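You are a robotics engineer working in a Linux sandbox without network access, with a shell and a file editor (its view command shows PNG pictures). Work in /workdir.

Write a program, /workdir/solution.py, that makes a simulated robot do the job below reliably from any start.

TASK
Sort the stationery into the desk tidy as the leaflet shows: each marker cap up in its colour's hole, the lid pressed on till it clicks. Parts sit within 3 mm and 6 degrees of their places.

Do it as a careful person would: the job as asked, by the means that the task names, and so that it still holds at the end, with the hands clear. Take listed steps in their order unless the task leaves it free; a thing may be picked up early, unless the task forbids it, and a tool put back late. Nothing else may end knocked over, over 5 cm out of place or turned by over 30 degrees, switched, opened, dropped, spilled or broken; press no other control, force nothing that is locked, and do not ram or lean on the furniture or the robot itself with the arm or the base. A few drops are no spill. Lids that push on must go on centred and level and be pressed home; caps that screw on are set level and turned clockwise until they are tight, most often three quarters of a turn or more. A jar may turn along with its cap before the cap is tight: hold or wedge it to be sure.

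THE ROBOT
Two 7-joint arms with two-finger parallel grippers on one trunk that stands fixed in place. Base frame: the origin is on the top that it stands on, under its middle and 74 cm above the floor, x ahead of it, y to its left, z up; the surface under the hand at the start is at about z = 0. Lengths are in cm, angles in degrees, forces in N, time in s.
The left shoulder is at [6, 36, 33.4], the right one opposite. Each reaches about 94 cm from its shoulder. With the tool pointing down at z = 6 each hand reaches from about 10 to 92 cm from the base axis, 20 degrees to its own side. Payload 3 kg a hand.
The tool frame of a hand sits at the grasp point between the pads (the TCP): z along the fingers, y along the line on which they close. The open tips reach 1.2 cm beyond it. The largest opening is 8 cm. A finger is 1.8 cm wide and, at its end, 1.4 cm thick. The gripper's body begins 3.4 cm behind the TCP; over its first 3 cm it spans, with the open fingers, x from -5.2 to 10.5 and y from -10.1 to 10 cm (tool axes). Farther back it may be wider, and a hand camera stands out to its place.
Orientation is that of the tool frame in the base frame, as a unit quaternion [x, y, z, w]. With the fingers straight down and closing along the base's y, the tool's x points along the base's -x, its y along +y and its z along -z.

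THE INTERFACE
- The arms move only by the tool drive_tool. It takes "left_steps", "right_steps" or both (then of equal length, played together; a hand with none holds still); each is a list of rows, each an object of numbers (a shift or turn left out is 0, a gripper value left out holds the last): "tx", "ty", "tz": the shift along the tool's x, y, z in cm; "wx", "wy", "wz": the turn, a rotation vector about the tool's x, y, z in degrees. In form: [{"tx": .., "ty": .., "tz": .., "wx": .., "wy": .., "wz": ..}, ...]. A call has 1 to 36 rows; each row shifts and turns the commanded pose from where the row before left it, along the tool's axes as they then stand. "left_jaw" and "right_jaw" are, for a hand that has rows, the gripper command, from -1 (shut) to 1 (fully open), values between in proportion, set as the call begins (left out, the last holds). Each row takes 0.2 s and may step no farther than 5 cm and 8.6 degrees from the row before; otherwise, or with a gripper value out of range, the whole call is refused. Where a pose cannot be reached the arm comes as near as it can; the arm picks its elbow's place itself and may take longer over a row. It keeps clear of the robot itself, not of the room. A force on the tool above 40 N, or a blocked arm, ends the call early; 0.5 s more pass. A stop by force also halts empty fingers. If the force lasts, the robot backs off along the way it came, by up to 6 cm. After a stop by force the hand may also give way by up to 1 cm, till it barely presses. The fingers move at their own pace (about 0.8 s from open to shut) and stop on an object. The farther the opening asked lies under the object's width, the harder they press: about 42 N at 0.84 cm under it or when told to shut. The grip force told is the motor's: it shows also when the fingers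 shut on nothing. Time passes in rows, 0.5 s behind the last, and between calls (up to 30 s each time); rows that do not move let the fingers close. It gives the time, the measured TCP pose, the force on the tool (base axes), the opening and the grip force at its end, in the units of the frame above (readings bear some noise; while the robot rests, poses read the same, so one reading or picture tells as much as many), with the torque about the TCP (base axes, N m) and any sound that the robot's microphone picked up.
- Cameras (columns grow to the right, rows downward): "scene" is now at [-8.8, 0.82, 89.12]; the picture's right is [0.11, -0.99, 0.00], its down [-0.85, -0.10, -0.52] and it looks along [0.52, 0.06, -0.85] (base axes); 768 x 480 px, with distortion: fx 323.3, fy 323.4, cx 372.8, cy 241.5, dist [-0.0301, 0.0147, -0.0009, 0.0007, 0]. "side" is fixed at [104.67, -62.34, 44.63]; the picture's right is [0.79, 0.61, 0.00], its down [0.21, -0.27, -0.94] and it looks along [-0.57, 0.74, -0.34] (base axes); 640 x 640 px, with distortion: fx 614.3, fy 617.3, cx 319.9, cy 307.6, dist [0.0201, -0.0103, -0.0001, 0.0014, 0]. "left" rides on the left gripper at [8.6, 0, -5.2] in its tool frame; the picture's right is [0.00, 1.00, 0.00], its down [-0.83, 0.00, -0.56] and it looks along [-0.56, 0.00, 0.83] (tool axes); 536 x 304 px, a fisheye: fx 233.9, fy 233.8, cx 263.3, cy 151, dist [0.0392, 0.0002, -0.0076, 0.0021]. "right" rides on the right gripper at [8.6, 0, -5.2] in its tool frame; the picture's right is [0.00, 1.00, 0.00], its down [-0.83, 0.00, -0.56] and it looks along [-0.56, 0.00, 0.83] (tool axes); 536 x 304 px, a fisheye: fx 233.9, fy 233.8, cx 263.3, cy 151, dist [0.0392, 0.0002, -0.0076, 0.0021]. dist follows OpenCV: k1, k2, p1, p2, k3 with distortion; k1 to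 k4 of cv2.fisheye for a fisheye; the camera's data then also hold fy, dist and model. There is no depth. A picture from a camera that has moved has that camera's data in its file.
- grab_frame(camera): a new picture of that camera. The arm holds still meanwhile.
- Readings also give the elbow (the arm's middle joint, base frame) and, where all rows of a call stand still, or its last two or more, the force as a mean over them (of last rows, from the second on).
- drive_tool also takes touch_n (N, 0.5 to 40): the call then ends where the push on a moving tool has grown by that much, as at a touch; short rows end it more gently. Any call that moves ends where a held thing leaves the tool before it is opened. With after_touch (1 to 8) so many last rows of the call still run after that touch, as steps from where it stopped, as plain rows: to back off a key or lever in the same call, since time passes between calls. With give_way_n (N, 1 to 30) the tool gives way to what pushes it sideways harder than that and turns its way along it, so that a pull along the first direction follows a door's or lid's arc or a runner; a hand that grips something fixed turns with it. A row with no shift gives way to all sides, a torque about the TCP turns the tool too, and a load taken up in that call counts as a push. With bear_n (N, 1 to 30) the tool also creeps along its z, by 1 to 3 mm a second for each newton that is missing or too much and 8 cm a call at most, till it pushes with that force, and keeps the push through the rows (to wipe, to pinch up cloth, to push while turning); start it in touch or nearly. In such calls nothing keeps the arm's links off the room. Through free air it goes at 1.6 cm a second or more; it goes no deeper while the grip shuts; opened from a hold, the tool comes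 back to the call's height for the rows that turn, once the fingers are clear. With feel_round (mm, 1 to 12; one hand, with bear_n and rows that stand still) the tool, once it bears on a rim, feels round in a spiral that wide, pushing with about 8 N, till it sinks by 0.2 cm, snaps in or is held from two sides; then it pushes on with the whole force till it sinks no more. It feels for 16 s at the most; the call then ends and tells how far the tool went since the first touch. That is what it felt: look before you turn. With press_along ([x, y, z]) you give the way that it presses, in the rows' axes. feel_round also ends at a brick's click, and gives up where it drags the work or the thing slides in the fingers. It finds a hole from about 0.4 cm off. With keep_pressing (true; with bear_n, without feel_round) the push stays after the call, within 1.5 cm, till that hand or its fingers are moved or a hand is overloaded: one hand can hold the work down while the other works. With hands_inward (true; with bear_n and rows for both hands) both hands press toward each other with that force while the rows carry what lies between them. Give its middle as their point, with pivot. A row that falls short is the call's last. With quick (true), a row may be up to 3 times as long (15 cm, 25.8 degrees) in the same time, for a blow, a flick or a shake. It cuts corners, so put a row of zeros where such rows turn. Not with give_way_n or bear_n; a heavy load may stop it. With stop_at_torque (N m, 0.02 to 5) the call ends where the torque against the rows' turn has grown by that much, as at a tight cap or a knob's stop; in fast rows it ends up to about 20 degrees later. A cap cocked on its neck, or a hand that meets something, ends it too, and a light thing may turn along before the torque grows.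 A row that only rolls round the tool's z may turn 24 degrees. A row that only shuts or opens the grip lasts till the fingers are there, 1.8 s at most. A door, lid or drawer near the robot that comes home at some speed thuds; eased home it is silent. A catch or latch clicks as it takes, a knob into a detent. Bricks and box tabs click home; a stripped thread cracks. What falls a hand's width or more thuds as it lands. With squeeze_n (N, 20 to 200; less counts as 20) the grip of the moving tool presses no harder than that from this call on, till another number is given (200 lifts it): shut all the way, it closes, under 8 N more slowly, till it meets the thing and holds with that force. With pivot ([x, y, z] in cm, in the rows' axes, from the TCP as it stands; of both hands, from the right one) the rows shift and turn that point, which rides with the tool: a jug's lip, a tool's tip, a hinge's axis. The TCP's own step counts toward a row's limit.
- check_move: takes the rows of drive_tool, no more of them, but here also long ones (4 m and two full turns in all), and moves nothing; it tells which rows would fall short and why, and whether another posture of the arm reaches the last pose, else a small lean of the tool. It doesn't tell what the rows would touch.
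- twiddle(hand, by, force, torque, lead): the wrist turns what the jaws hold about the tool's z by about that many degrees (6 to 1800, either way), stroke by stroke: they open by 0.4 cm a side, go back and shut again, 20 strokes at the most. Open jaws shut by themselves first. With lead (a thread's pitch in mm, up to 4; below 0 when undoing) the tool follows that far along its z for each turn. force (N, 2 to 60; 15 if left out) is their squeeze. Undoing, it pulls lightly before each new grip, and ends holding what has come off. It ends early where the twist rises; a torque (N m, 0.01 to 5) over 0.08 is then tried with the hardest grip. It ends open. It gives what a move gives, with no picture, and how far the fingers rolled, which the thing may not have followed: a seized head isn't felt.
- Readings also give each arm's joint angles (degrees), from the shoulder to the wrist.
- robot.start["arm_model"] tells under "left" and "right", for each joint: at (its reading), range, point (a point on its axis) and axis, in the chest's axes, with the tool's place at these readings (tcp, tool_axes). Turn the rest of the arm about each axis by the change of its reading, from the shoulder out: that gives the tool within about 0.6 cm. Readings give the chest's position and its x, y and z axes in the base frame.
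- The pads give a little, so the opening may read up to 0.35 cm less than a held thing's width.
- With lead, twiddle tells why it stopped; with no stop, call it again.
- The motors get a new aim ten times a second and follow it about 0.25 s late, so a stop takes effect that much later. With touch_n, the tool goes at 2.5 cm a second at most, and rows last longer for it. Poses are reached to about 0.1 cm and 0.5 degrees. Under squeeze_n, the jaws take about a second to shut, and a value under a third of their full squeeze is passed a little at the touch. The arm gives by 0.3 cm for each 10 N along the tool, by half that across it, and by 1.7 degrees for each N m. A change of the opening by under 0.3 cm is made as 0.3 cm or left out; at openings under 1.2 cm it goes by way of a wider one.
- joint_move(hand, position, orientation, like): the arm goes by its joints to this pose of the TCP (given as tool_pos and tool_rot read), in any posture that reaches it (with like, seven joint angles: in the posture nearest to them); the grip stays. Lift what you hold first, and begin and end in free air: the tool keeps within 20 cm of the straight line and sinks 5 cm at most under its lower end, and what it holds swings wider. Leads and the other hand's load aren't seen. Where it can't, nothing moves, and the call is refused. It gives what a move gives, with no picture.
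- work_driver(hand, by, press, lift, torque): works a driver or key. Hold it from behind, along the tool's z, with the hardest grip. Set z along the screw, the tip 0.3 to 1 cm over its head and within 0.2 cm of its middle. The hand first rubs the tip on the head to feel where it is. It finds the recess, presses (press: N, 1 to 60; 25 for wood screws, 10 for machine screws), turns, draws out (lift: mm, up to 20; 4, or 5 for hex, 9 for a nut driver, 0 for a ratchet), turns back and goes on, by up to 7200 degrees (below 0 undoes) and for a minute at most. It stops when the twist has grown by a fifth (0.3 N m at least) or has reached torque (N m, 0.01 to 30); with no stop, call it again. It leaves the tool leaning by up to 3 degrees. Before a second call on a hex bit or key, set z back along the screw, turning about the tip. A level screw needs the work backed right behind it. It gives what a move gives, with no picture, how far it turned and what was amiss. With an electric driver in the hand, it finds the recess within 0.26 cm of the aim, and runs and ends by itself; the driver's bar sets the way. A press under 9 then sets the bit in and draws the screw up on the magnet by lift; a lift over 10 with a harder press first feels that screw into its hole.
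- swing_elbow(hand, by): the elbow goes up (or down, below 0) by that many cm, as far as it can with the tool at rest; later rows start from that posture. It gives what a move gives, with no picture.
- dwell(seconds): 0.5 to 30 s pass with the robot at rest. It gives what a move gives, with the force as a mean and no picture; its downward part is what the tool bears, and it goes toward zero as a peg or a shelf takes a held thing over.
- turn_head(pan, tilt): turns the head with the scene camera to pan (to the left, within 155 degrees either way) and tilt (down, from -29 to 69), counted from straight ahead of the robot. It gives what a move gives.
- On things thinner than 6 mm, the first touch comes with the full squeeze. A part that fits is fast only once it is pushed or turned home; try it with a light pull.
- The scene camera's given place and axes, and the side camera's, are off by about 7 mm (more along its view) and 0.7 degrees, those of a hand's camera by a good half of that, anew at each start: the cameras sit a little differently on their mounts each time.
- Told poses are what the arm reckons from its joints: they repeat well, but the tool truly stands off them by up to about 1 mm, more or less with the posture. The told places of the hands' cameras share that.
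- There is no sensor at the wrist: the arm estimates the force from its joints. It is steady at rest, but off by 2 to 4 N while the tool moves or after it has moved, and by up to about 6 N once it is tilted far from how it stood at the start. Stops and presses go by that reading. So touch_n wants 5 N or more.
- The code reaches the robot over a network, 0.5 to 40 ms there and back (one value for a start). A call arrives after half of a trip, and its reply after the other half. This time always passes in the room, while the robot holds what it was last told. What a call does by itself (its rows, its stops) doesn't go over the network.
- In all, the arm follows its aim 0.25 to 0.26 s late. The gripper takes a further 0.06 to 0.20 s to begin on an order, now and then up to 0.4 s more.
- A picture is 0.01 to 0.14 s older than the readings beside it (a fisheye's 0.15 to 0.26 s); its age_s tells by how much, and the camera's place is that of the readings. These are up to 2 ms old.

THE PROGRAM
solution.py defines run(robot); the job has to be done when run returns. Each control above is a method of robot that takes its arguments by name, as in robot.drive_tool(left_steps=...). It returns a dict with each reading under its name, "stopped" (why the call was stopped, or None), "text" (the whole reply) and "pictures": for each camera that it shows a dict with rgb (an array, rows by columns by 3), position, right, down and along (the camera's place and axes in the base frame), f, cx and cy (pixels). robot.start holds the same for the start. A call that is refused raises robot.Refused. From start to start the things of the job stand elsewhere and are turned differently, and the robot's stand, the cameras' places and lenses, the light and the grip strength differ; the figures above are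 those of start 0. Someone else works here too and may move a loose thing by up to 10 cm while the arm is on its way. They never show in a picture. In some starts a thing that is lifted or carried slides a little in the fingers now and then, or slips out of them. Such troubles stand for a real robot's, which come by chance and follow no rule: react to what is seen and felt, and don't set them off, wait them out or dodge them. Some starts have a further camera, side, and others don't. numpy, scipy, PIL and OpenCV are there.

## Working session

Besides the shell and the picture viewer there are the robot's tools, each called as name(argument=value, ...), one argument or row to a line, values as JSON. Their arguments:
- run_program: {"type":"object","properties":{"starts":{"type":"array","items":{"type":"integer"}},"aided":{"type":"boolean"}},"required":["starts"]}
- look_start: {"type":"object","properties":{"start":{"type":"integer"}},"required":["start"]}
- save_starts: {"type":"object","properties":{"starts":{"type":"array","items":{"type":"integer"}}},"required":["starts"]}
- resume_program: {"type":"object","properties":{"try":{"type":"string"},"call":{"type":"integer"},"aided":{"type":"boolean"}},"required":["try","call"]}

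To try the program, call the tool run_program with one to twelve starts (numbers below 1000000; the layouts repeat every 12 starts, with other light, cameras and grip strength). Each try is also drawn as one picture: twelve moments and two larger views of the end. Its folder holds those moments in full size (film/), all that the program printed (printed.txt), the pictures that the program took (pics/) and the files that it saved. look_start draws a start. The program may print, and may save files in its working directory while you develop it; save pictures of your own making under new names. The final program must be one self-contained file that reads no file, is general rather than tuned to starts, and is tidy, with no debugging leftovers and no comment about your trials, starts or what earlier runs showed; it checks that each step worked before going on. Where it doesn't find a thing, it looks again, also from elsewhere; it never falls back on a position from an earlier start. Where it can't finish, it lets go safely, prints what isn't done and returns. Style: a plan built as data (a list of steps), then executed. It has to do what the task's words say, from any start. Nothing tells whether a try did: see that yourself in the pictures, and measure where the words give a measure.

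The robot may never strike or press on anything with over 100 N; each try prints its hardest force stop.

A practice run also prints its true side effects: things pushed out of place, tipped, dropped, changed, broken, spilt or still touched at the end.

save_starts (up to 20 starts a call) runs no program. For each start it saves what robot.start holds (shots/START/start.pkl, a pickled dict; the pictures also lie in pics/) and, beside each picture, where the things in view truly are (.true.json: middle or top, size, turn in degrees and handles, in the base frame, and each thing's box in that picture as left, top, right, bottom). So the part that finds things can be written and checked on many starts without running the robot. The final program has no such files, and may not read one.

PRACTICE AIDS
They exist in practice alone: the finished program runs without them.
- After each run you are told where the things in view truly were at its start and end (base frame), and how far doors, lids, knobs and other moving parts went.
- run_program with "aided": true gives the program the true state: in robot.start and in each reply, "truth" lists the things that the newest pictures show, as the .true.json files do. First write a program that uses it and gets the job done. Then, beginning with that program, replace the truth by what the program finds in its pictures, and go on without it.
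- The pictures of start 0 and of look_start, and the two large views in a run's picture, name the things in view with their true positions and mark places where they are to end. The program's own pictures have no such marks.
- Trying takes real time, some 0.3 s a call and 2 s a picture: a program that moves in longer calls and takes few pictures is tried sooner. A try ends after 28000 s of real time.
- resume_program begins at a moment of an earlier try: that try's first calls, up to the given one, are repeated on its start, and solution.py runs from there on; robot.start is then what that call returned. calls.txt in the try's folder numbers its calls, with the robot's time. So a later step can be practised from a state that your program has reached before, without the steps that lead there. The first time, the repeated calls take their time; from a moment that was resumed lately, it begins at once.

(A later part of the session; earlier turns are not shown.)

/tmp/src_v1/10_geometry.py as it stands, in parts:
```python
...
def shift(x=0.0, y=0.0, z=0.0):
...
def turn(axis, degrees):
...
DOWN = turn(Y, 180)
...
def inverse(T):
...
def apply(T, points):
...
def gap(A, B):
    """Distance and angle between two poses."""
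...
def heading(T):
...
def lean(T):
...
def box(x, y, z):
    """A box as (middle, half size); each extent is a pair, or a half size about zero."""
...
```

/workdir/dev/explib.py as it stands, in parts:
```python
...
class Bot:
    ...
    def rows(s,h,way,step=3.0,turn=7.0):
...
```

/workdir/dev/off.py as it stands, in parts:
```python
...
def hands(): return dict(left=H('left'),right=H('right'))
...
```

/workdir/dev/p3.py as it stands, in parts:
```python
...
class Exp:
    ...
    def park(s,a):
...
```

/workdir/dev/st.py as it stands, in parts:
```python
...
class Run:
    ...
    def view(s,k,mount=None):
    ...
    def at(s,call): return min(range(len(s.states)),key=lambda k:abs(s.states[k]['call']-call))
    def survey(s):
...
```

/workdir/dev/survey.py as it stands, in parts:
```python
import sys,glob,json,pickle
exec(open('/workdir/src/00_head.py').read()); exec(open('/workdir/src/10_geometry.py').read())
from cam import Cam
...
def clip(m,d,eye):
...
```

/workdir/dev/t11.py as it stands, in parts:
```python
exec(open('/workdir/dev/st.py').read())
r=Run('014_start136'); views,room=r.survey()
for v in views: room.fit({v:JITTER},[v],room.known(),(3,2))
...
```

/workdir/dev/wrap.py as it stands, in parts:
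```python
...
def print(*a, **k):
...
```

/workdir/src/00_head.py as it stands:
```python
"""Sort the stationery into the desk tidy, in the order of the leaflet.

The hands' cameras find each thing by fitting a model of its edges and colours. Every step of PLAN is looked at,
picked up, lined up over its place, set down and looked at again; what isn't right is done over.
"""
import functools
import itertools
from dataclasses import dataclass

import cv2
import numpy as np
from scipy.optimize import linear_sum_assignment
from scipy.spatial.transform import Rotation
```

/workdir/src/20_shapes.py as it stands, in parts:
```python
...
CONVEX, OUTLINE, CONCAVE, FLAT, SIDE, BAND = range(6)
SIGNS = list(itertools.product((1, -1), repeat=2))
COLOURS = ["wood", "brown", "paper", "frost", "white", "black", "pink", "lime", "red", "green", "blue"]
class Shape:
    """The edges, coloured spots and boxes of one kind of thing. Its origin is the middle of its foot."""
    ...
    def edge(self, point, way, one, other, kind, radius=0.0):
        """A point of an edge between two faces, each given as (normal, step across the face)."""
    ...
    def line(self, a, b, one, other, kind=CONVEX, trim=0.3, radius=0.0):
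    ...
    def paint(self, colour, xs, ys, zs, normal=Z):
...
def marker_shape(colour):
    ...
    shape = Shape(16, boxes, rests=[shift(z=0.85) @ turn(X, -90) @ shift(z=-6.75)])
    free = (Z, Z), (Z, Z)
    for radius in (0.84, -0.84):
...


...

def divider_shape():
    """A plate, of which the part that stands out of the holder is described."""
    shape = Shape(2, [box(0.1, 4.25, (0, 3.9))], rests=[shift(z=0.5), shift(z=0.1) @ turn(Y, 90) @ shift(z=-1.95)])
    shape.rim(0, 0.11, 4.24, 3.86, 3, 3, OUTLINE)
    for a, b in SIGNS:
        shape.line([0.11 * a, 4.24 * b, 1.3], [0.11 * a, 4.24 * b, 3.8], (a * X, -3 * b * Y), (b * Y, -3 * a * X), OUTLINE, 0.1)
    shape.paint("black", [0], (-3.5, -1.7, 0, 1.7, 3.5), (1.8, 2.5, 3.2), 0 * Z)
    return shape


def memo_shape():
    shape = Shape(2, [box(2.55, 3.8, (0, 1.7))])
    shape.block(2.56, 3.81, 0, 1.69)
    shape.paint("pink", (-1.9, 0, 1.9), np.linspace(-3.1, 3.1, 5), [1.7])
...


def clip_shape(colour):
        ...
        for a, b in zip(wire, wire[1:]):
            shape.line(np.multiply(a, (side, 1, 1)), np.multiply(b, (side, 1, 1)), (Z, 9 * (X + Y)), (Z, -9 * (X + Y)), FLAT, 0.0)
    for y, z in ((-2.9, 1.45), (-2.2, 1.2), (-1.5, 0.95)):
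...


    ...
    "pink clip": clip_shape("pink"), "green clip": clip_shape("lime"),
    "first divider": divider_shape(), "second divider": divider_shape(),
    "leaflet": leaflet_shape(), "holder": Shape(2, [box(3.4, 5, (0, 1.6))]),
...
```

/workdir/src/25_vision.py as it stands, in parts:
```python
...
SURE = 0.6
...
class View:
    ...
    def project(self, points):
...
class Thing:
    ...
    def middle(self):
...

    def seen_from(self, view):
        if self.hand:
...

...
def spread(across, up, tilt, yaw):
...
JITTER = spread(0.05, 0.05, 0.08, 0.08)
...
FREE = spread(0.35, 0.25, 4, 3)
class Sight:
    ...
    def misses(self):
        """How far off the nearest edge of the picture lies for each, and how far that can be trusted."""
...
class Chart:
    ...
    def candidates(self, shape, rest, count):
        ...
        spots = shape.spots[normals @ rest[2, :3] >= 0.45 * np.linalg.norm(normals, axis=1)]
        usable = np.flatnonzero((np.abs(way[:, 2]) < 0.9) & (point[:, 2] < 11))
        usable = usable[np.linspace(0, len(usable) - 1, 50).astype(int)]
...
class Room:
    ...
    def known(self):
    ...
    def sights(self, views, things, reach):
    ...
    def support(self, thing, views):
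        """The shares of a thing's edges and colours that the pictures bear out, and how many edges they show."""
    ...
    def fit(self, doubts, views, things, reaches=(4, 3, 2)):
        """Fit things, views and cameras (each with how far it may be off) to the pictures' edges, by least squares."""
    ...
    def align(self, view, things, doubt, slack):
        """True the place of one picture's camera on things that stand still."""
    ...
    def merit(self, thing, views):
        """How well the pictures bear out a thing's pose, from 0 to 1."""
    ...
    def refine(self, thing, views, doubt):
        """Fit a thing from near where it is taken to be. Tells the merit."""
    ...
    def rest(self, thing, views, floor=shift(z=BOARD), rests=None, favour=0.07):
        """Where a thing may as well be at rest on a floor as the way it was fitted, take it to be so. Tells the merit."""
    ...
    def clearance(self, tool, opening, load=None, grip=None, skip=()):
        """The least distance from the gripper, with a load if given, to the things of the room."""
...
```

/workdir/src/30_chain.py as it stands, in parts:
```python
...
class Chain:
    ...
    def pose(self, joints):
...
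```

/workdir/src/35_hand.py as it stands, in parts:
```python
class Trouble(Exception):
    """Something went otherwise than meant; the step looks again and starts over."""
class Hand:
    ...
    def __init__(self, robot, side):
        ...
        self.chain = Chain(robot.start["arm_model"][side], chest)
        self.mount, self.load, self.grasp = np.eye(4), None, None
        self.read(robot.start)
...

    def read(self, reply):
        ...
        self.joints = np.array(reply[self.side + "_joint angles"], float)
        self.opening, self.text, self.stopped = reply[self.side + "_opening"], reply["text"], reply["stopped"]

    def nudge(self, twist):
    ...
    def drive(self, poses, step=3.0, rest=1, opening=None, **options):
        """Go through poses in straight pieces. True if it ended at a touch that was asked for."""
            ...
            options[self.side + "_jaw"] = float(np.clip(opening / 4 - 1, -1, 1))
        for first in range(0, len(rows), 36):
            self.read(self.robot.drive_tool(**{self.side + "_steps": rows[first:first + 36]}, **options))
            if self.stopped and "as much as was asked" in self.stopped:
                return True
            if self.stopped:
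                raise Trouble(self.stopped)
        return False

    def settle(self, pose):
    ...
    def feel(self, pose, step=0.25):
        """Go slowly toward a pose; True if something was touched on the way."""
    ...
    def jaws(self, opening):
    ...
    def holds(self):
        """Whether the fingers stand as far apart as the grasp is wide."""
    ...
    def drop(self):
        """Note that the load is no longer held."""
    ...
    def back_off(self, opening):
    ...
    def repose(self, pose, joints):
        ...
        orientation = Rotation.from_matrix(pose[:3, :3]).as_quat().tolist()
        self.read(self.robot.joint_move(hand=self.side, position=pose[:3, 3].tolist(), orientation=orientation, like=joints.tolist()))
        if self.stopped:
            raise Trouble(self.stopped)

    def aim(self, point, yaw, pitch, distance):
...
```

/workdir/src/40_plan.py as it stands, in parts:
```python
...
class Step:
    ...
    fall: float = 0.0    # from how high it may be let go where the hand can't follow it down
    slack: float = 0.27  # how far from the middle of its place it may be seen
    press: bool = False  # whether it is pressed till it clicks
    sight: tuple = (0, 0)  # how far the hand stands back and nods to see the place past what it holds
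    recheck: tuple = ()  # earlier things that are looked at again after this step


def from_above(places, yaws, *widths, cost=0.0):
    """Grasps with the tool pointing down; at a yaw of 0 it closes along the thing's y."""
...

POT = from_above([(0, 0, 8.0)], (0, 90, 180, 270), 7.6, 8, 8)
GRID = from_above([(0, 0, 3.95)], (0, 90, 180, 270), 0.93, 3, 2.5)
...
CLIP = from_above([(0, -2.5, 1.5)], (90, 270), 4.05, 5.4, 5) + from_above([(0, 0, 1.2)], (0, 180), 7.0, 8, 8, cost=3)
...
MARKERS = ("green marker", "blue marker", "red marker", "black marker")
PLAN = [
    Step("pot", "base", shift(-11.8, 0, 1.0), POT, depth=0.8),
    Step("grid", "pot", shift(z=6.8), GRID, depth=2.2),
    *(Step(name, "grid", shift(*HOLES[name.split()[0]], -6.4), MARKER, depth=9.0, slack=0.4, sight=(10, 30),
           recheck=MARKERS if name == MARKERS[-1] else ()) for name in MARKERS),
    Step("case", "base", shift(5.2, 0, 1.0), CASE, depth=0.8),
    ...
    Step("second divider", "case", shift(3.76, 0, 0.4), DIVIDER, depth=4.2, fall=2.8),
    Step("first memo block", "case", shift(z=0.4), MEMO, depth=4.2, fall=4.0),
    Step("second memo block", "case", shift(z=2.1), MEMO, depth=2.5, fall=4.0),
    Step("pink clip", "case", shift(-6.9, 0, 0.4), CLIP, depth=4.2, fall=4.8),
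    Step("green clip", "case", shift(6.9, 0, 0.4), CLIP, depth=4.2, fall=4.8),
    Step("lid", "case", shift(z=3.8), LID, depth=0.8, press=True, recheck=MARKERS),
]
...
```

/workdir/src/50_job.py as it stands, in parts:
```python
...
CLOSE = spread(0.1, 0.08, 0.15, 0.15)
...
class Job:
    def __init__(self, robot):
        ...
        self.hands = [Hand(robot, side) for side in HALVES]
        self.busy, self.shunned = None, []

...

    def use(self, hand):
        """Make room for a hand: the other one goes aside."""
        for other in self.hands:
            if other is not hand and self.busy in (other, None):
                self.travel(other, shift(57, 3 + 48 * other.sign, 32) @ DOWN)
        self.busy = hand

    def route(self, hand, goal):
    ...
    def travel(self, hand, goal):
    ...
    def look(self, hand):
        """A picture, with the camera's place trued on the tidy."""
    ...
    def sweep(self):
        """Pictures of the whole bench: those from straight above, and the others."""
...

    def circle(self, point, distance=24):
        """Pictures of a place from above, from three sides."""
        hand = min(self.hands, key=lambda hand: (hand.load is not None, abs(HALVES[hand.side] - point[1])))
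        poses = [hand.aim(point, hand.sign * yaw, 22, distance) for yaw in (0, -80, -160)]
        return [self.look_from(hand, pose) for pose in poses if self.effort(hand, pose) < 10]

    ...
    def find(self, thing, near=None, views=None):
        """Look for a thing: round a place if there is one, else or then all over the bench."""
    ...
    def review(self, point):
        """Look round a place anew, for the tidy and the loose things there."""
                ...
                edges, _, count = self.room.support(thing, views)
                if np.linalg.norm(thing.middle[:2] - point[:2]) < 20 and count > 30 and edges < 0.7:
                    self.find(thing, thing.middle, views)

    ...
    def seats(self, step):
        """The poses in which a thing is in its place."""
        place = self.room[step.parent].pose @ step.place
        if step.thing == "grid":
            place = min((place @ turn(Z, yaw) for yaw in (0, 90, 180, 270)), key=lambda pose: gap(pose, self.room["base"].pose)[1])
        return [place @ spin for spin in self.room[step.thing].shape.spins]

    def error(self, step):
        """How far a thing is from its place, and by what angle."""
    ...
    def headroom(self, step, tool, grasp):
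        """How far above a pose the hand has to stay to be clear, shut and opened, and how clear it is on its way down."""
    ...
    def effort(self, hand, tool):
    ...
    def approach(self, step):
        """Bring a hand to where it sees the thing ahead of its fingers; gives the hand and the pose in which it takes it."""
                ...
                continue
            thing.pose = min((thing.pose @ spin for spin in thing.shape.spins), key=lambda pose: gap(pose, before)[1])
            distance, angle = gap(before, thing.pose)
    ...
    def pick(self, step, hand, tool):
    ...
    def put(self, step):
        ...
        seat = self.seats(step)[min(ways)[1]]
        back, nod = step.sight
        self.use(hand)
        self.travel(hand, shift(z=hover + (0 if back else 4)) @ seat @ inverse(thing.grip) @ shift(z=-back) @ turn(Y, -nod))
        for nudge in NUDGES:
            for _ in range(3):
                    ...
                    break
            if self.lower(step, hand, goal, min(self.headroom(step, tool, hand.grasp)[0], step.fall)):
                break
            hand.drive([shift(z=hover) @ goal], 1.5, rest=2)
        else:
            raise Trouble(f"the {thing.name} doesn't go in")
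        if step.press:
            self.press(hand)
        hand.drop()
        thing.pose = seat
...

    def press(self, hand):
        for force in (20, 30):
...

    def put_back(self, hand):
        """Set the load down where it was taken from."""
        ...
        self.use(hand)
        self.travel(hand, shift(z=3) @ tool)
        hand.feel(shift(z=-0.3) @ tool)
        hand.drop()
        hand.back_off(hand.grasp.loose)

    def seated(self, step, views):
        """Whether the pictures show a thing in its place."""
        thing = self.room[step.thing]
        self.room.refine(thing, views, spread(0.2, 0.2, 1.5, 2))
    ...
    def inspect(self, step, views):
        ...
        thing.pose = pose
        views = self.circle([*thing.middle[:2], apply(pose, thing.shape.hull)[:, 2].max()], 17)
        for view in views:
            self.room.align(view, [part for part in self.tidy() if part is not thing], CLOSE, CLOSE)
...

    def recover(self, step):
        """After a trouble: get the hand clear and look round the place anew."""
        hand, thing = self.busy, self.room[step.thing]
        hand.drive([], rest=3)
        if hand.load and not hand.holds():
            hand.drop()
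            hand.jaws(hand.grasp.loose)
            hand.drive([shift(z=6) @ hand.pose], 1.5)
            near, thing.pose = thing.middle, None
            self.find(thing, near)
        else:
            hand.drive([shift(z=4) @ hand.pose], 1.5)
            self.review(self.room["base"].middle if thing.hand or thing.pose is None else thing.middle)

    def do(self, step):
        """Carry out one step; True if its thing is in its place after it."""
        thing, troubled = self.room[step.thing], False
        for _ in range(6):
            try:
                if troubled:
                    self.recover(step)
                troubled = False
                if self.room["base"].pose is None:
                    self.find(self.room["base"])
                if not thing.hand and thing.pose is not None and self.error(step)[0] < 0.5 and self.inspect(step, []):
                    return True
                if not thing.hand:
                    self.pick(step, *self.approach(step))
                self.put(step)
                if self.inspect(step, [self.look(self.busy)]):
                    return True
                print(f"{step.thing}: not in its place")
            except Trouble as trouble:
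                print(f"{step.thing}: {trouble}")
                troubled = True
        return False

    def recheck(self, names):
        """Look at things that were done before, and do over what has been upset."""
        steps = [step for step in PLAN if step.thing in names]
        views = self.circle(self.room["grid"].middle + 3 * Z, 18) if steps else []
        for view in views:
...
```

View /tmp/m.jpg

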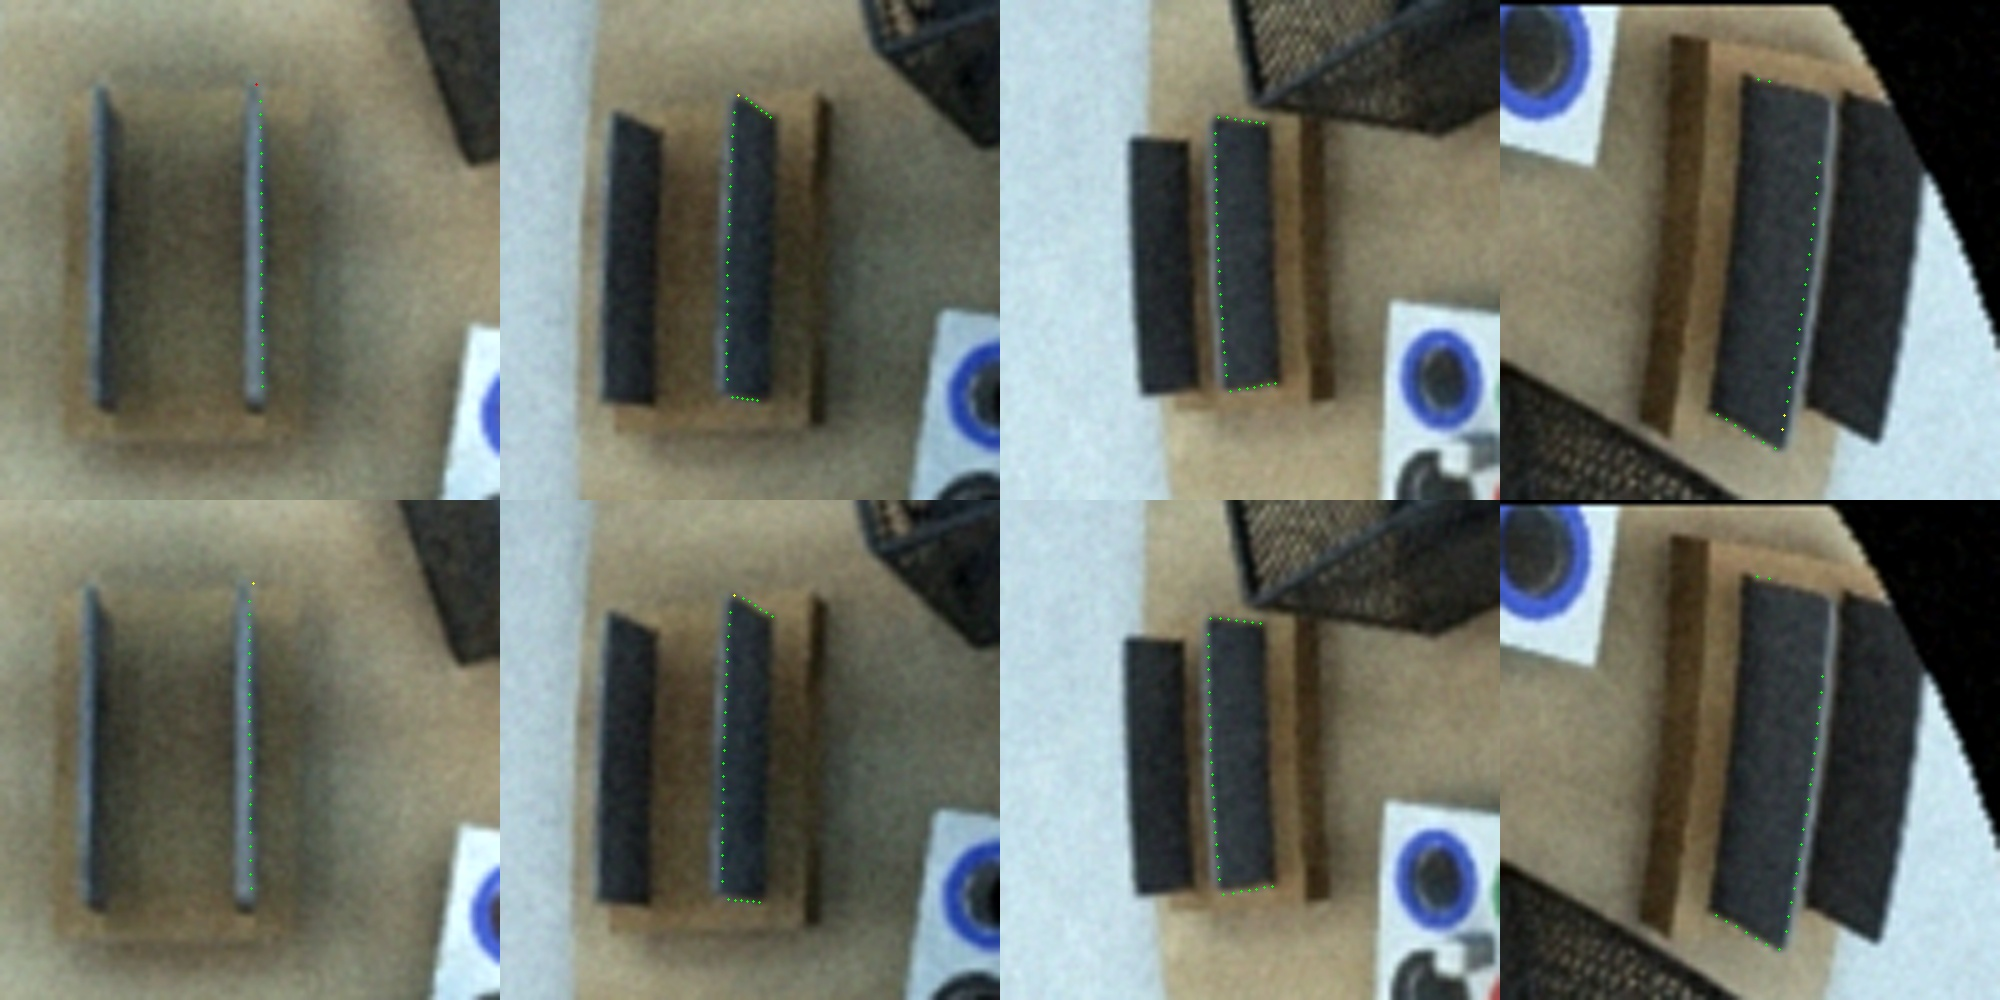

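```bash
cd /workdir && python3 - <<'EOF'
import re
s=open('src/20_shapes.py').read()
old=s[s.index('def divider_shape'):s.index('def memo_shape')]
new='''def divider_shape():
    """A plate with a light top edge, of which the corners and the part that stands out of the holder are described."""
    shape = Shape(2, [box(0.1, 4.25, (0, 3.9))], rests=[shift(z=0.5), shift(z=0.1) @ turn(Y, 90) @ shift(z=-1.95)])
    for a, b in SIGNS:
        shape.line([0.11 * a, 0, 3.88], [0.11 * a, 4.24 * b, 3.88], (a * X + 0.25 * Z, BROAD), (a * X, BROAD), trim=0.15)
        shape.line([0.11 * a, 4.24 * b, 1.3], [0.11 * a, 4.24 * b, 3.8], (a * X, BROAD), (b * Y, BROAD), OUTLINE, 0.1)
        for z, up in ((3.88, Z), (0, -Z)):
            shape.edge([0.02 * a, 4.24 * b, z], X, (up, BROAD), (b * Y, BROAD), OUTLINE)
    shape.paint("black", [0], (-3.5, -1.7, 0, 1.7, 3.5), (1.8, 2.5, 3.2), 0 * Z)
    return shape


'''
s=s.replace(old,new)
s=s.replace('''SIGNS = list''','''BROAD = np.full(3, np.nan)  # the step across a face that is never too narrow to be told from its neighbour
SIGNS = list''')
s=s.replace("(Z, 9 * (X + Y)), (Z, -9 * (X + Y)), FLAT, 0.0)","(Z, BROAD), (Z, BROAD), FLAT, 0.0)")
s=s.replace("free = (Z, Z), (Z, Z)","free = (Z, BROAD), (Z, BROAD)")
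open('src/20_shapes.py','w').write(s)
EOF
cat > dev/t12.py <<'EOF'
exec(open('/workdir/dev/st.py').read())
for name in ('014_start136','014_start135','013_start133','013_start134'):
    try: r=Run(name)
    except Exception as e: print(name,repr(e)); continue
    views,room=r.survey()
    for v in views: room.fit({v:JITTER},[v],room.known(),(3,2))
    tr=[t['centre'] for st in r.states[:14] for t in st['truth'] if t['name']=='divider']
    for n in ('first divider','second divider'):
        t=room[n]; room.refine(t,views,FREE); m=room.merit(t,views); l=lean(t.pose); z=t.pose[2,3]; room.rest(t,views)
        print(name,n,'free %.2f l%.1f z%.2f'%(m,l,z),'->',t.middle-min(tr,key=lambda c:np.linalg.norm(c-t.middle)),'%.1f %.1f'%(heading(t.pose),lean(t.pose)),np.round(room.support(t,views),2))
EOF
python3 dev/t12.py
```

```text
014_start136 first divider free 0.87 l0.5 z1.52 -> [ 0.06 -0.05 -0.05] 90.3 0.0 [  0.89   0.99 178.  ]
014_start136 second divider free 0.93 l0.3 z1.32 -> [ 0.09  0.01 -0.05] 90.4 0.0 [  0.93   0.92 184.  ]
014_start135 first divider free 0.93 l0.7 z1.35 -> [ 0.05 -0.12 -0.05] 90.1 0.0 [  0.93   0.99 184.  ]
014_start135 second divider free 0.87 l1.2 z1.49 -> [ 0.03 -0.17 -0.05] 90.3 0.0 [  0.9    0.99 171.  ]
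013_start133 FileNotFoundError(2, 'No such file or directory')
013_start134 FileNotFoundError(2, 'No such file or directory')
```

```bash
cd /workdir && cat >> dev/st.py <<'EOF'
def crop(room,v,t,at=None,half=50,S=5,things=None):
    c=v.project(apply(t.seen_from(v),[t.shape.middle if at is None else at]))[0].astype(int); B=half+200
    im=cv2.copyMakeBorder(v.rgb[...,::-1],B,B,B,B,0)[c[1]+200:c[1]+200+2*half,c[0]+200:c[0]+200+2*half]
    im=cv2.resize(im,None,fx=S,fy=S,interpolation=cv2.INTER_CUBIC); im=np.clip(im*1.4,0,255).astype(np.uint8)
    for s in room.sights([v],things or [t],3):
        for p,m,tt in zip(s.pixel,*s.misses()):
            q=np.rint((p-c+half+.5)*S-.5).astype(int); cv2.circle(im,tuple(q.tolist()),2,(0,255,0) if tt>.3 and abs(m)<1 else (0,255,255) if tt>.3 else (255,0,255),-1)
    return im
def tile(ims,cols,out='/tmp/m.jpg'):
    while len(ims)%cols: ims.append(np.zeros_like(ims[0]))
    cv2.imwrite(out,np.vstack([np.hstack(ims[i:i+cols]) for i in range(0,len(ims),cols)]))
EOF
cat > dev/t13.py <<'EOF'
exec(open('/workdir/dev/st.py').read())
r=Run('014_start136'); ims=[]
for call,n in ((150,'green'),(156,'green'),(167,'green'),(192,'blue'),(199,'blue'),(223,'red'),(234,'red'),(270,'black')):
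    k=r.at(call); v=r.view(k); room=r.room(k); t=room[n+' marker']
    tidy=[x for x in room.known() if x.name in('base','pot','grid')]
    room.align(v,tidy,spread(.1,.08,.15,.15),spread(.1,.08,.15,.15))
    if t.hand: t.grip=t.first_grip
    ims.append(crop(room,v,t,(0,0,11) ,half=80,S=3,things=[t,room['grid']]))
tile(ims,4)
EOF
python3 dev/t13.py
```

```text
(no output)
```

View /tmp/m.jpg

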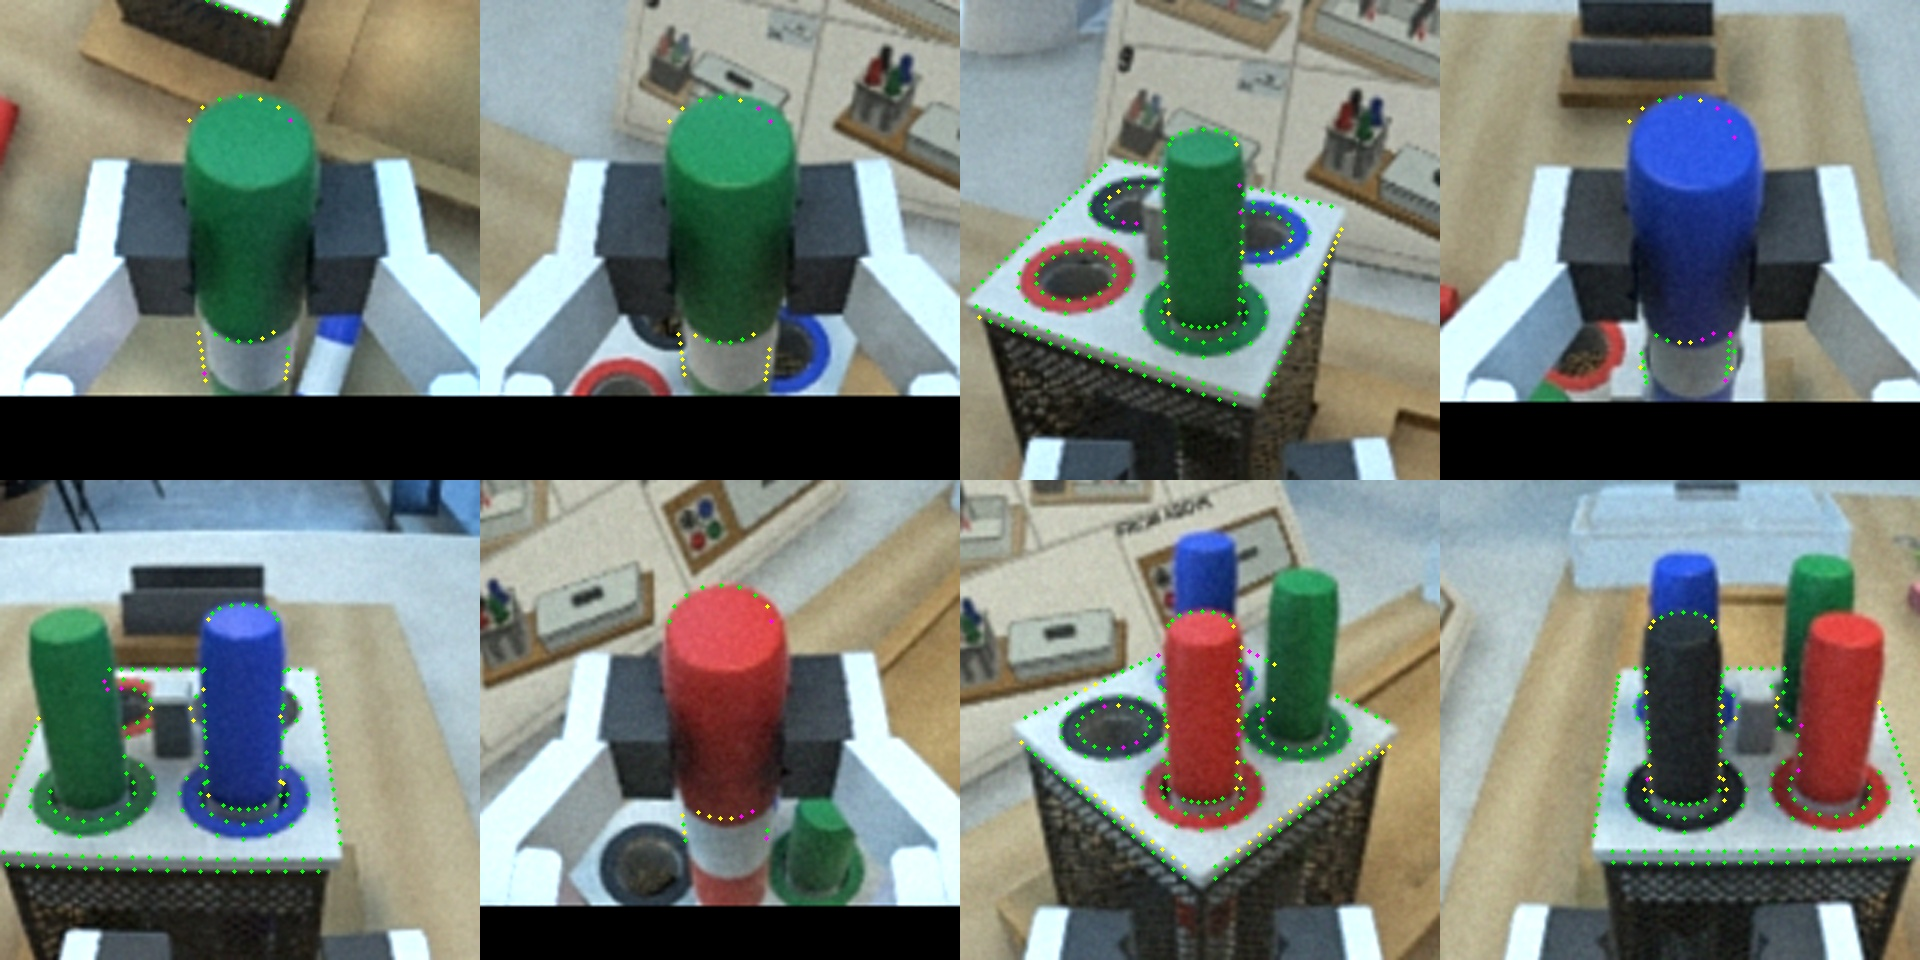

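```bash
cd /workdir && python3 - <<'EOF'
def sub(f,*pairs):
    s=open(f).read()
    for a,b in zip(pairs[::2],pairs[1::2]):
        assert s.count(a)==1,(f,a,s.count(a))
        s=s.replace(a,b)
    open(f,'w').write(s)
open('dev/sub.py','w').write('''def sub(f,*pairs):
    f='/workdir/'+f; s=open(f).read()
    for a,b in zip(pairs[::2],pairs[1::2]):
        assert s.count(a)==1,(f,a,s.count(a))
        s=s.replace(a,b)
    open(f,'w').write(s)
def between(f,a,b,new):
    f='/workdir/'+f; s=open(f).read(); i=s.index(a); j=s.index(b,i) if b else len(s)
    open(f,'w').write(s[:i]+new+s[j:])
''')
exec(open('dev/sub.py').read())
sub('src/25_vision.py','(point[:, 2] < 11))','(point[:, 2] < rest[2, 3] + 10.5))')
sub('src/35_hand.py',
'self.mount, self.load, self.grasp = np.eye(4), None, None','self.mount, self.load, self.grasp, self.clicked = np.eye(4), None, None, False',
'''        self.opening, self.text, self.stopped = reply[self.side + "_opening"], reply["text"], reply["stopped"]
''','''        self.opening = reply[self.side + "_opening"]

    def call(self, control, **arguments):
        """Use one of the robot's controls. True if it ended at a touch that was asked for."""
        try:
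            reply = control(**arguments)
        except self.robot.Refused as refusal:
            raise Trouble(refusal) from None
        self.read(reply)
        heard = [line for line in reply["text"].splitlines() if line.startswith("heard")]
        self.clicked |= any("snap" in line or "click" in line for line in heard)
        if reply["stopped"] and "as much as was asked" not in reply["stopped"]:
            raise Trouble(reply["stopped"])
        return bool(reply["stopped"])
''',
'''        for first in range(0, len(rows), 36):
            self.read(self.robot.drive_tool(**{self.side + "_steps": rows[first:first + 36]}, **options))
            if self.stopped and "as much as was asked" in self.stopped:
                return True
            if self.stopped:
                raise Trouble(self.stopped)
        return False
''','''        return any(self.call(self.robot.drive_tool, **{self.side + "_steps": rows[first:first + 36]}, **options)
                   for first in range(0, len(rows), 36))
''',
'''        self.read(self.robot.joint_move(hand=self.side, position=pose[:3, 3].tolist(), orientation=orientation, like=joints.tolist()))
        if self.stopped:
            raise Trouble(self.stopped)
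''','''        self.call(self.robot.joint_move, hand=self.side, position=pose[:3, 3].tolist(), orientation=orientation, like=joints.tolist())

    def press(self):
        """Push along the fingers, harder and harder, till something clicks."""
        for force in (20, 30):
            if not self.clicked:
                self.drive([], rest=12, bear_n=force)
        if not self.clicked:
            self.drive([self.pose @ shift(z=1.3)], 0.05, touch_n=36)
        return self.clicked
''')
sub('src/40_plan.py',
'''    slack: float = 0.27  # how far from the middle of its place it may be seen
''','''    slack: float = 0.4   # how far from the middle of its place it may be seen
''',
'''    sight: tuple = (0, 0)  # how far the hand stands back and nods to see the place past what it holds
''','''    sights: tuple = (shift(z=-4),)  # from where, in the tool's frame, the hand sees the place past what it holds
''',
'POT = from_above([(0, 0, 8.0)], (0, 90, 180, 270), 7.6, 8, 8)',
'''POT = ([grasp for y in (3.63, -3.63) for grasp in from_above([(0, y, 8.0)], (0, 180), 0.3, 2.6, 1.6)]
       + [grasp for x in (3.63, -3.63) for grasp in from_above([(x, 0, 8.0)], (90, 270), 0.3, 2.6, 1.6)]
       + from_above([(0, 0, 8.0)], (0, 90, 180, 270), 7.6, 8, 8, cost=4))''',
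'GRID, depth=2.2)','GRID, depth=2.2, slack=0.27)',
'slack=0.4, sight=(10, 30),','sights=(shift(z=-10) @ turn(Y, -30),),',
'MEMO, depth=4.2, fall=4.0)','MEMO, depth=4.2, fall=4.0, slack=0.27)',
'MEMO, depth=2.5, fall=4.0)','MEMO, depth=2.5, fall=4.0, slack=0.27)',
'shift(-6.9, 0, 0.4), CLIP, depth=4.2, fall=4.8)','shift(-6.9, 0, 0.4), CLIP, depth=4.2, fall=4.8, slack=0.27)',
'shift(6.9, 0, 0.4), CLIP, depth=4.2, fall=4.8)','shift(6.9, 0, 0.4), CLIP, depth=4.2, fall=4.8, slack=0.27)',
'press=True, recheck=MARKERS)','press=True, sights=(shift(0, 9, -4), shift(0, -9, -4)), recheck=MARKERS)')
sub('src/50_job.py',
'''    def circle(self, point, distance=24):
        """Pictures of a place from above, from three sides."""''','''    def circle(self, point, distance=24, pitch=22):
        """Pictures of a place from three sides; the less the pitch, the more aslant."""''',
'hand.sign * yaw, 22, distance) for yaw in (0, -80, -160)]','hand.sign * yaw, pitch, distance) for yaw in (0, -80, -160)]',
'count > 30 and edges < 0.7','count > 30 and edges < SURE',
'''        place = self.room[step.parent].pose @ step.place
        if step.thing == "grid":
            place = min((place @ turn(Z, yaw) for yaw in (0, 90, 180, 270)), key=lambda pose: gap(pose, self.room["base"].pose)[1])
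        return [place @ spin for spin in self.room[step.thing].shape.spins]
''','''        parent = self.room[step.parent].like(self.room["base"].pose)
        return [parent @ step.place @ spin for spin in self.room[step.thing].shape.spins]
''',
'''thing.pose = min((thing.pose @ spin for spin in thing.shape.spins), key=lambda pose: gap(pose, before)[1])''','thing.pose = thing.like(before)',
'''        back, nod = step.sight
        self.use(hand)
        self.travel(hand, shift(z=hover + (0 if back else 4)) @ seat @ inverse(thing.grip) @ shift(z=-back) @ turn(Y, -nod))
''','''        sights = [shift(z=hover) @ seat @ inverse(thing.grip) @ sight for sight in step.sights]
        self.use(hand)
        self.travel(hand, min(sights, key=lambda pose: self.effort(hand, pose) - self.room.clearance(pose, 2, thing, thing.grip)))
''',
'''            if self.lower(step, hand, goal, min(self.headroom(step, tool, hand.grasp)[0], step.fall)):
                break
''','''            height, hand.clicked = min(self.headroom(step, tool, hand.grasp)[0], step.fall), False
            if self.lower(step, hand, goal, height) and (not step.press or hand.press()):
                break
''',
'''        if step.press:
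            self.press(hand)
''','',
'''        views = self.circle([*thing.middle[:2], apply(pose, thing.shape.hull)[:, 2].max()], 17)
''','''        top = apply(pose, thing.shape.hull)[:, 2].max()
        views = self.circle([*thing.middle[:2], top], 17, 22 if top < 8 else 0)
''',
'self.circle(self.room["grid"].middle + 3 * Z, 18)','self.circle(self.room["grid"].middle + 3 * Z, 18, 0)')
between('src/50_job.py','    def press(self, hand):','    def put_back','')
sub('src/25_vision.py','''    def seen_from(self, view):''','''    def like(self, pose):
        """Of the poses in which it looks as it does, the one that is turned most like the given one."""
        return min((self.pose @ spin for spin in self.shape.spins), key=lambda own: gap(own, pose)[1])

    def seen_from(self, view):''')
between('src/50_job.py','    def recover(self, step):',None,'''    def recover(self, step):
        """After a trouble: get the hand clear and look round the place anew."""
        hand, thing = self.busy, self.room[step.thing]
        hand.drive([], rest=3)
        if hand.load and not hand.holds():
            hand.drop()
            hand.jaws(hand.grasp.loose)
            hand.drive([shift(z=6) @ hand.pose], 1.5)
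            near, thing.pose = thing.middle, None
            self.find(thing, near)
        else:
            hand.drive([shift(z=4) @ hand.pose], 1.5)
            if self.room["base"].pose is not None:
                self.review(self.room["base"].middle if thing.hand or thing.pose is None else thing.middle)

    def do(self, step):
        """Carry out one step; True if its thing is in its place after it."""
        thing, troubled = self.room[step.thing], False
        for _ in range(6):
            try:
                if troubled:
                    self.recover(step)
                troubled = False
                if self.room["base"].pose is None:
                    self.room.survey(*self.sweep())
                if self.room["base"].pose is None:
                    raise Trouble("the base isn't to be seen")
                if not thing.hand and thing.pose is not None and self.error(step)[0] < 0.5 and self.inspect(step, []):
                    return True
                if not thing.hand:
                    self.pick(step, *self.approach(step))
                self.put(step)
                if self.inspect(step, [self.look(self.busy)]):
                    return True
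                print(f"{step.thing}: not in its place")
            except Trouble as trouble:
                print(f"{step.thing}: {trouble}")
                troubled = True
        return False

    def recheck(self, names):
        """Look at things that were done before, and do over what has been upset."""
        steps, views = [step for step in PLAN if step.thing in names], []
        with contextlib.suppress(Trouble):
            views = self.circle(self.room["grid"].middle + 3 * Z, 18, 0) if steps else []
        for view in views:
            self.room.align(view, self.tidy(), CLOSE, CLOSE)
        return all([self.seated(step, views) or self.do(step) for step in steps])

    def finish(self):
        """Let go of what is still held, and take both hands away."""
        for hand in self.hands:
            with contextlib.suppress(Trouble):
                if hand.load:
                    self.put_back(hand)
            with contextlib.suppress(Trouble):
                if hand.load:
                    self.set_down(hand, shift(z=-hand.pose[2, 3]) @ hand.pose)
            with contextlib.suppress(Trouble):
                self.park(hand)

    def run(self):
        left = list(PLAN)
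        try:
            while left and self.do(left[0]) and self.recheck(left[0].recheck):
                left.pop(0)
        finally:
            self.finish()
            print("Not done: " + ", ".join(step.thing for step in left) if left else "Everything is in its place.")


def run(robot):
    Job(robot).run()
''')
sub('src/50_job.py','''    def use(self, hand):
        """Make room for a hand: the other one goes aside."""
        for other in self.hands:
            if other is not hand and self.busy in (other, None):
                self.travel(other, shift(57, 3 + 48 * other.sign, 32) @ DOWN)
        self.busy = hand
''','''    def park(self, hand):
        place = shift(57, 3 + 48 * hand.sign, 32) @ DOWN
        if gap(hand.pose, place)[0] > 1:
            self.travel(hand, place)

    def use(self, hand):
        """Make room for a hand: the other one goes aside."""
        for other in self.hands:
            if other is not hand:
                self.busy = other
                self.park(other)
        self.busy = hand
''',
'''        self.busy, self.shunned = None, []''','''        self.busy, self.shunned = self.hands[0], []''',
'''        self.travel(hand, shift(z=3) @ tool)
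        hand.feel(shift(z=-0.3) @ tool)
        hand.drop()
        hand.back_off(hand.grasp.loose)
''','''        self.travel(hand, shift(z=3) @ tool)
        self.set_down(hand, shift(z=-0.3) @ tool)

    def set_down(self, hand, tool):
        hand.feel(tool)
        hand.drop()
        hand.back_off(hand.grasp.loose)
''')
sub('src/00_head.py','import functools','import contextlib\nimport functools')
EOF
python3 dev/build.py dev && cat dev/t9.py && timeout 500 python3 dev/t9.py 123 127 2>&1 | cut -c1-200
```

```text
1521 lines
exec(open('/workdir/dev/fake.py').read())
j=Job(R()); print(j.hands[0].chain.low,j.hands[0].chain.high)
for a in sys.argv[1:]:
    for n,P in pickle.load(open('/workdir/dev/room%s.pkl'%a,'rb')).items(): j.room[n].pose=P; j.room[n].parent=None
    print('==',a)
    for st in PLAN:
        t=j.room[st.thing]
        try: hand,g=j.choose(st)
        except Trouble as e: print(st.thing,e); continue
        cost,k=min(j.ways_in(st,hand,g,inverse(g.pose))); tool=j.seats(st)[k]@g.pose
        print('%-18s %-5s g%-2d pick %s %.1f room %.1f put %s %.1f h%.1f'%(st.thing,hand.side,st.grasps.index(g),hand.chain.posture(t.pose@g.pose).round().astype(int),j.effort(hand,t.pose@g.pose),j.room.clearance(t.pose@g.pose,g.wide,skip=[t]),hand.chain.posture(tool).round().astype(int),cost,j.headroom(st,tool,g)[0]))
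        if 'marker' in st.thing and len(sys.argv)==2:
            for h in j.hands:
                print('     ',h.side,'pick %.1f'%j.effort(h,t.pose@g.pose),[(round(heading(j.seats(st)[k]@g.pose@turn(Y,-90))),round(float(c),1)) for c,k in j.ways_in(st,h,g,inverse(g.pose))])
        t.pose=j.seats(st)[k]; t.parent=j.room[st.parent]
[-164.  -99. -164.    6. -164.  -33. -209.] [164.  99. 164. 174. 164. 179. 119.]
== 123
pot                right g4  pick [ 20   3   8 161  -2  15 -77] 2.3 room 5.0 put [ 29  25  10 123  -8  32 -45] 1.0 h0.0
grid               right g3  pick [ 18  28   6 129  -6  23 -51] 0.9 room 3.4 put [ 31  18  10 129  -6  33  46] 1.4 h0.0
green marker       left  g0  pick [ 26  39   4 113  -5  28  26] 2.4 room 0.8 put [  9  59  16  79  42 114  38] 3.7 h0.0
blue marker        left  g0  pick [ 23  36   3 118  -4  25  33] 1.3 room 2.5 put [  4  29  15 138 105  79  11] 7.7 h0.0
red marker         right g0  pick [ 25  38   4 115  -5  27  26] 1.2 room 2.5 put [  2  48  17 101  57  97  33] 4.5 h0.0
black marker       right g0  pick [  24   53    7   86   -8   42 -142] 1.5 room 3.3 put [  4  29  15 138 106  79  11] 7.7 h0.0
case               left  g0  pick [ -4  16  -2 154   4  10  -9] 1.4 room 1.7 put [ 16  22   5 138  -7  19 -62] 1.1 h0.0
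first divider      right g1  pick [ 11  17   1 149  -1  13  14] 1.4 room 0.8 put [  39   39   12  106  -13   36 -121] 3.9 h2.3
second divider     right g1  pick [ 15  18   2 147  -3  14  20] 1.4 room 1.3 put [  45   48   11   90  -12   44 -118] 3.0 h0.0
first memo block   left  g1  pick [  7  36   1 116  -1  27  22] 0.9 room 2.2 put [ 20  20   4 146  -6  14  29] 4.8 h3.2
second memo block  left  g1  pick [ 14  37   3 114  -3  29  10] 0.9 room 1.4 put [ 19  17   5 146  -5  16  29] 3.0 h1.5
pink clip          left  g3  pick [40 73  4 48 -4 60 22] 2.2 room 5.0 put [ 25  25   6 139 -10  16 -50] 9.6 h4.4
green clip         left  g1  pick [ -2  38   0 115   0  27 -65] 0.7 room 5.0 put [ 13  21   2 146  -4  13  18] 7.5 h4.1
lid                left  g0  pick [-14  20  -4 149   7  11 -25] 1.4 room 5.0 put [ 18  13   6 147  -5  20 -62] 1.1 h0.0
== 127
pot                left  g5  pick [ 37  29  10 118  -9  34 -29] 1.2 room 4.5 put [  8  12   4 145  -2  23 -89] 1.0 h0.0
grid               left  g1  pick [ 36  43   8 100  -9  38 -52] 1.1 room 4.9 put [  9   3   3 152   0  25   0] 1.0 h0.0
green marker       left  g0  pick [ 22  36   3 119  -4  25  22] 1.2 room 0.8 put [ 40  33   3 128 -62 101 -16] 4.0 h0.0
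blue marker        left  g0  pick [ 19  34   2 123  -3  23  28] 1.2 room 2.8 put [ 23  58   0  77 -17 134 -12] 3.2 h0.0
red marker         left  g0  pick [ 32  44   4 102  -6  34  46] 1.5 room 2.6 put [-21  33   3 128  60  99  17] 4.2 h0.0
black marker       left  g0  pick [  22   51    7   90   -8   40 -152] 1.5 room 3.3 put [-10  51   5  90  31 122  22] 3.8 h0.0
case               left  g0  pick [-10  17  -4 152   6  11 -17] 1.4 room 1.7 put [ 23  24   8 136  -9  21 -64] 1.2 h0.0
first divider      right g1  pick [ 16  19   2 147  -3  14  21] 1.4 room 1.1 put [  40   38   12  108  -13   35 -107] 3.9 h2.3
second divider     right g1  pick [ 21  21   2 142 -16  20  38] 1.6 room 0.9 put [  36   30   12  123  -13   28 -109] 1.6 h0.0
first memo block   left  g1  pick [  1  41   0 106  -1  32 -80] 0.7 room 4.4 put [ 27  21   5 144  -7  15  27] 4.9 h3.2
second memo block  left  g1  pick [  8  41   3 107  -4  32 -79] 0.7 room 5.0 put [ 26  18   7 144  -7  17  26] 3.1 h1.5
pink clip          right g3  pick [ 20  43   3 105  -4  32  46] 1.3 room 5.0 put [ 44  45  10 100 -12  37 -17] 10.6 h4.4
green clip         left  g1  pick [ -6  38   0 114   1  28 -71] 0.7 room 5.0 put [  30   23   10  142  -15   16 -139] 8.1 h4.1
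lid                left  g0  pick [-19  21  -5 146   8  13 -32] 1.4 room 4.7 put [ 24  15   9 145  -7  21 -64] 1.2 h0.0
```

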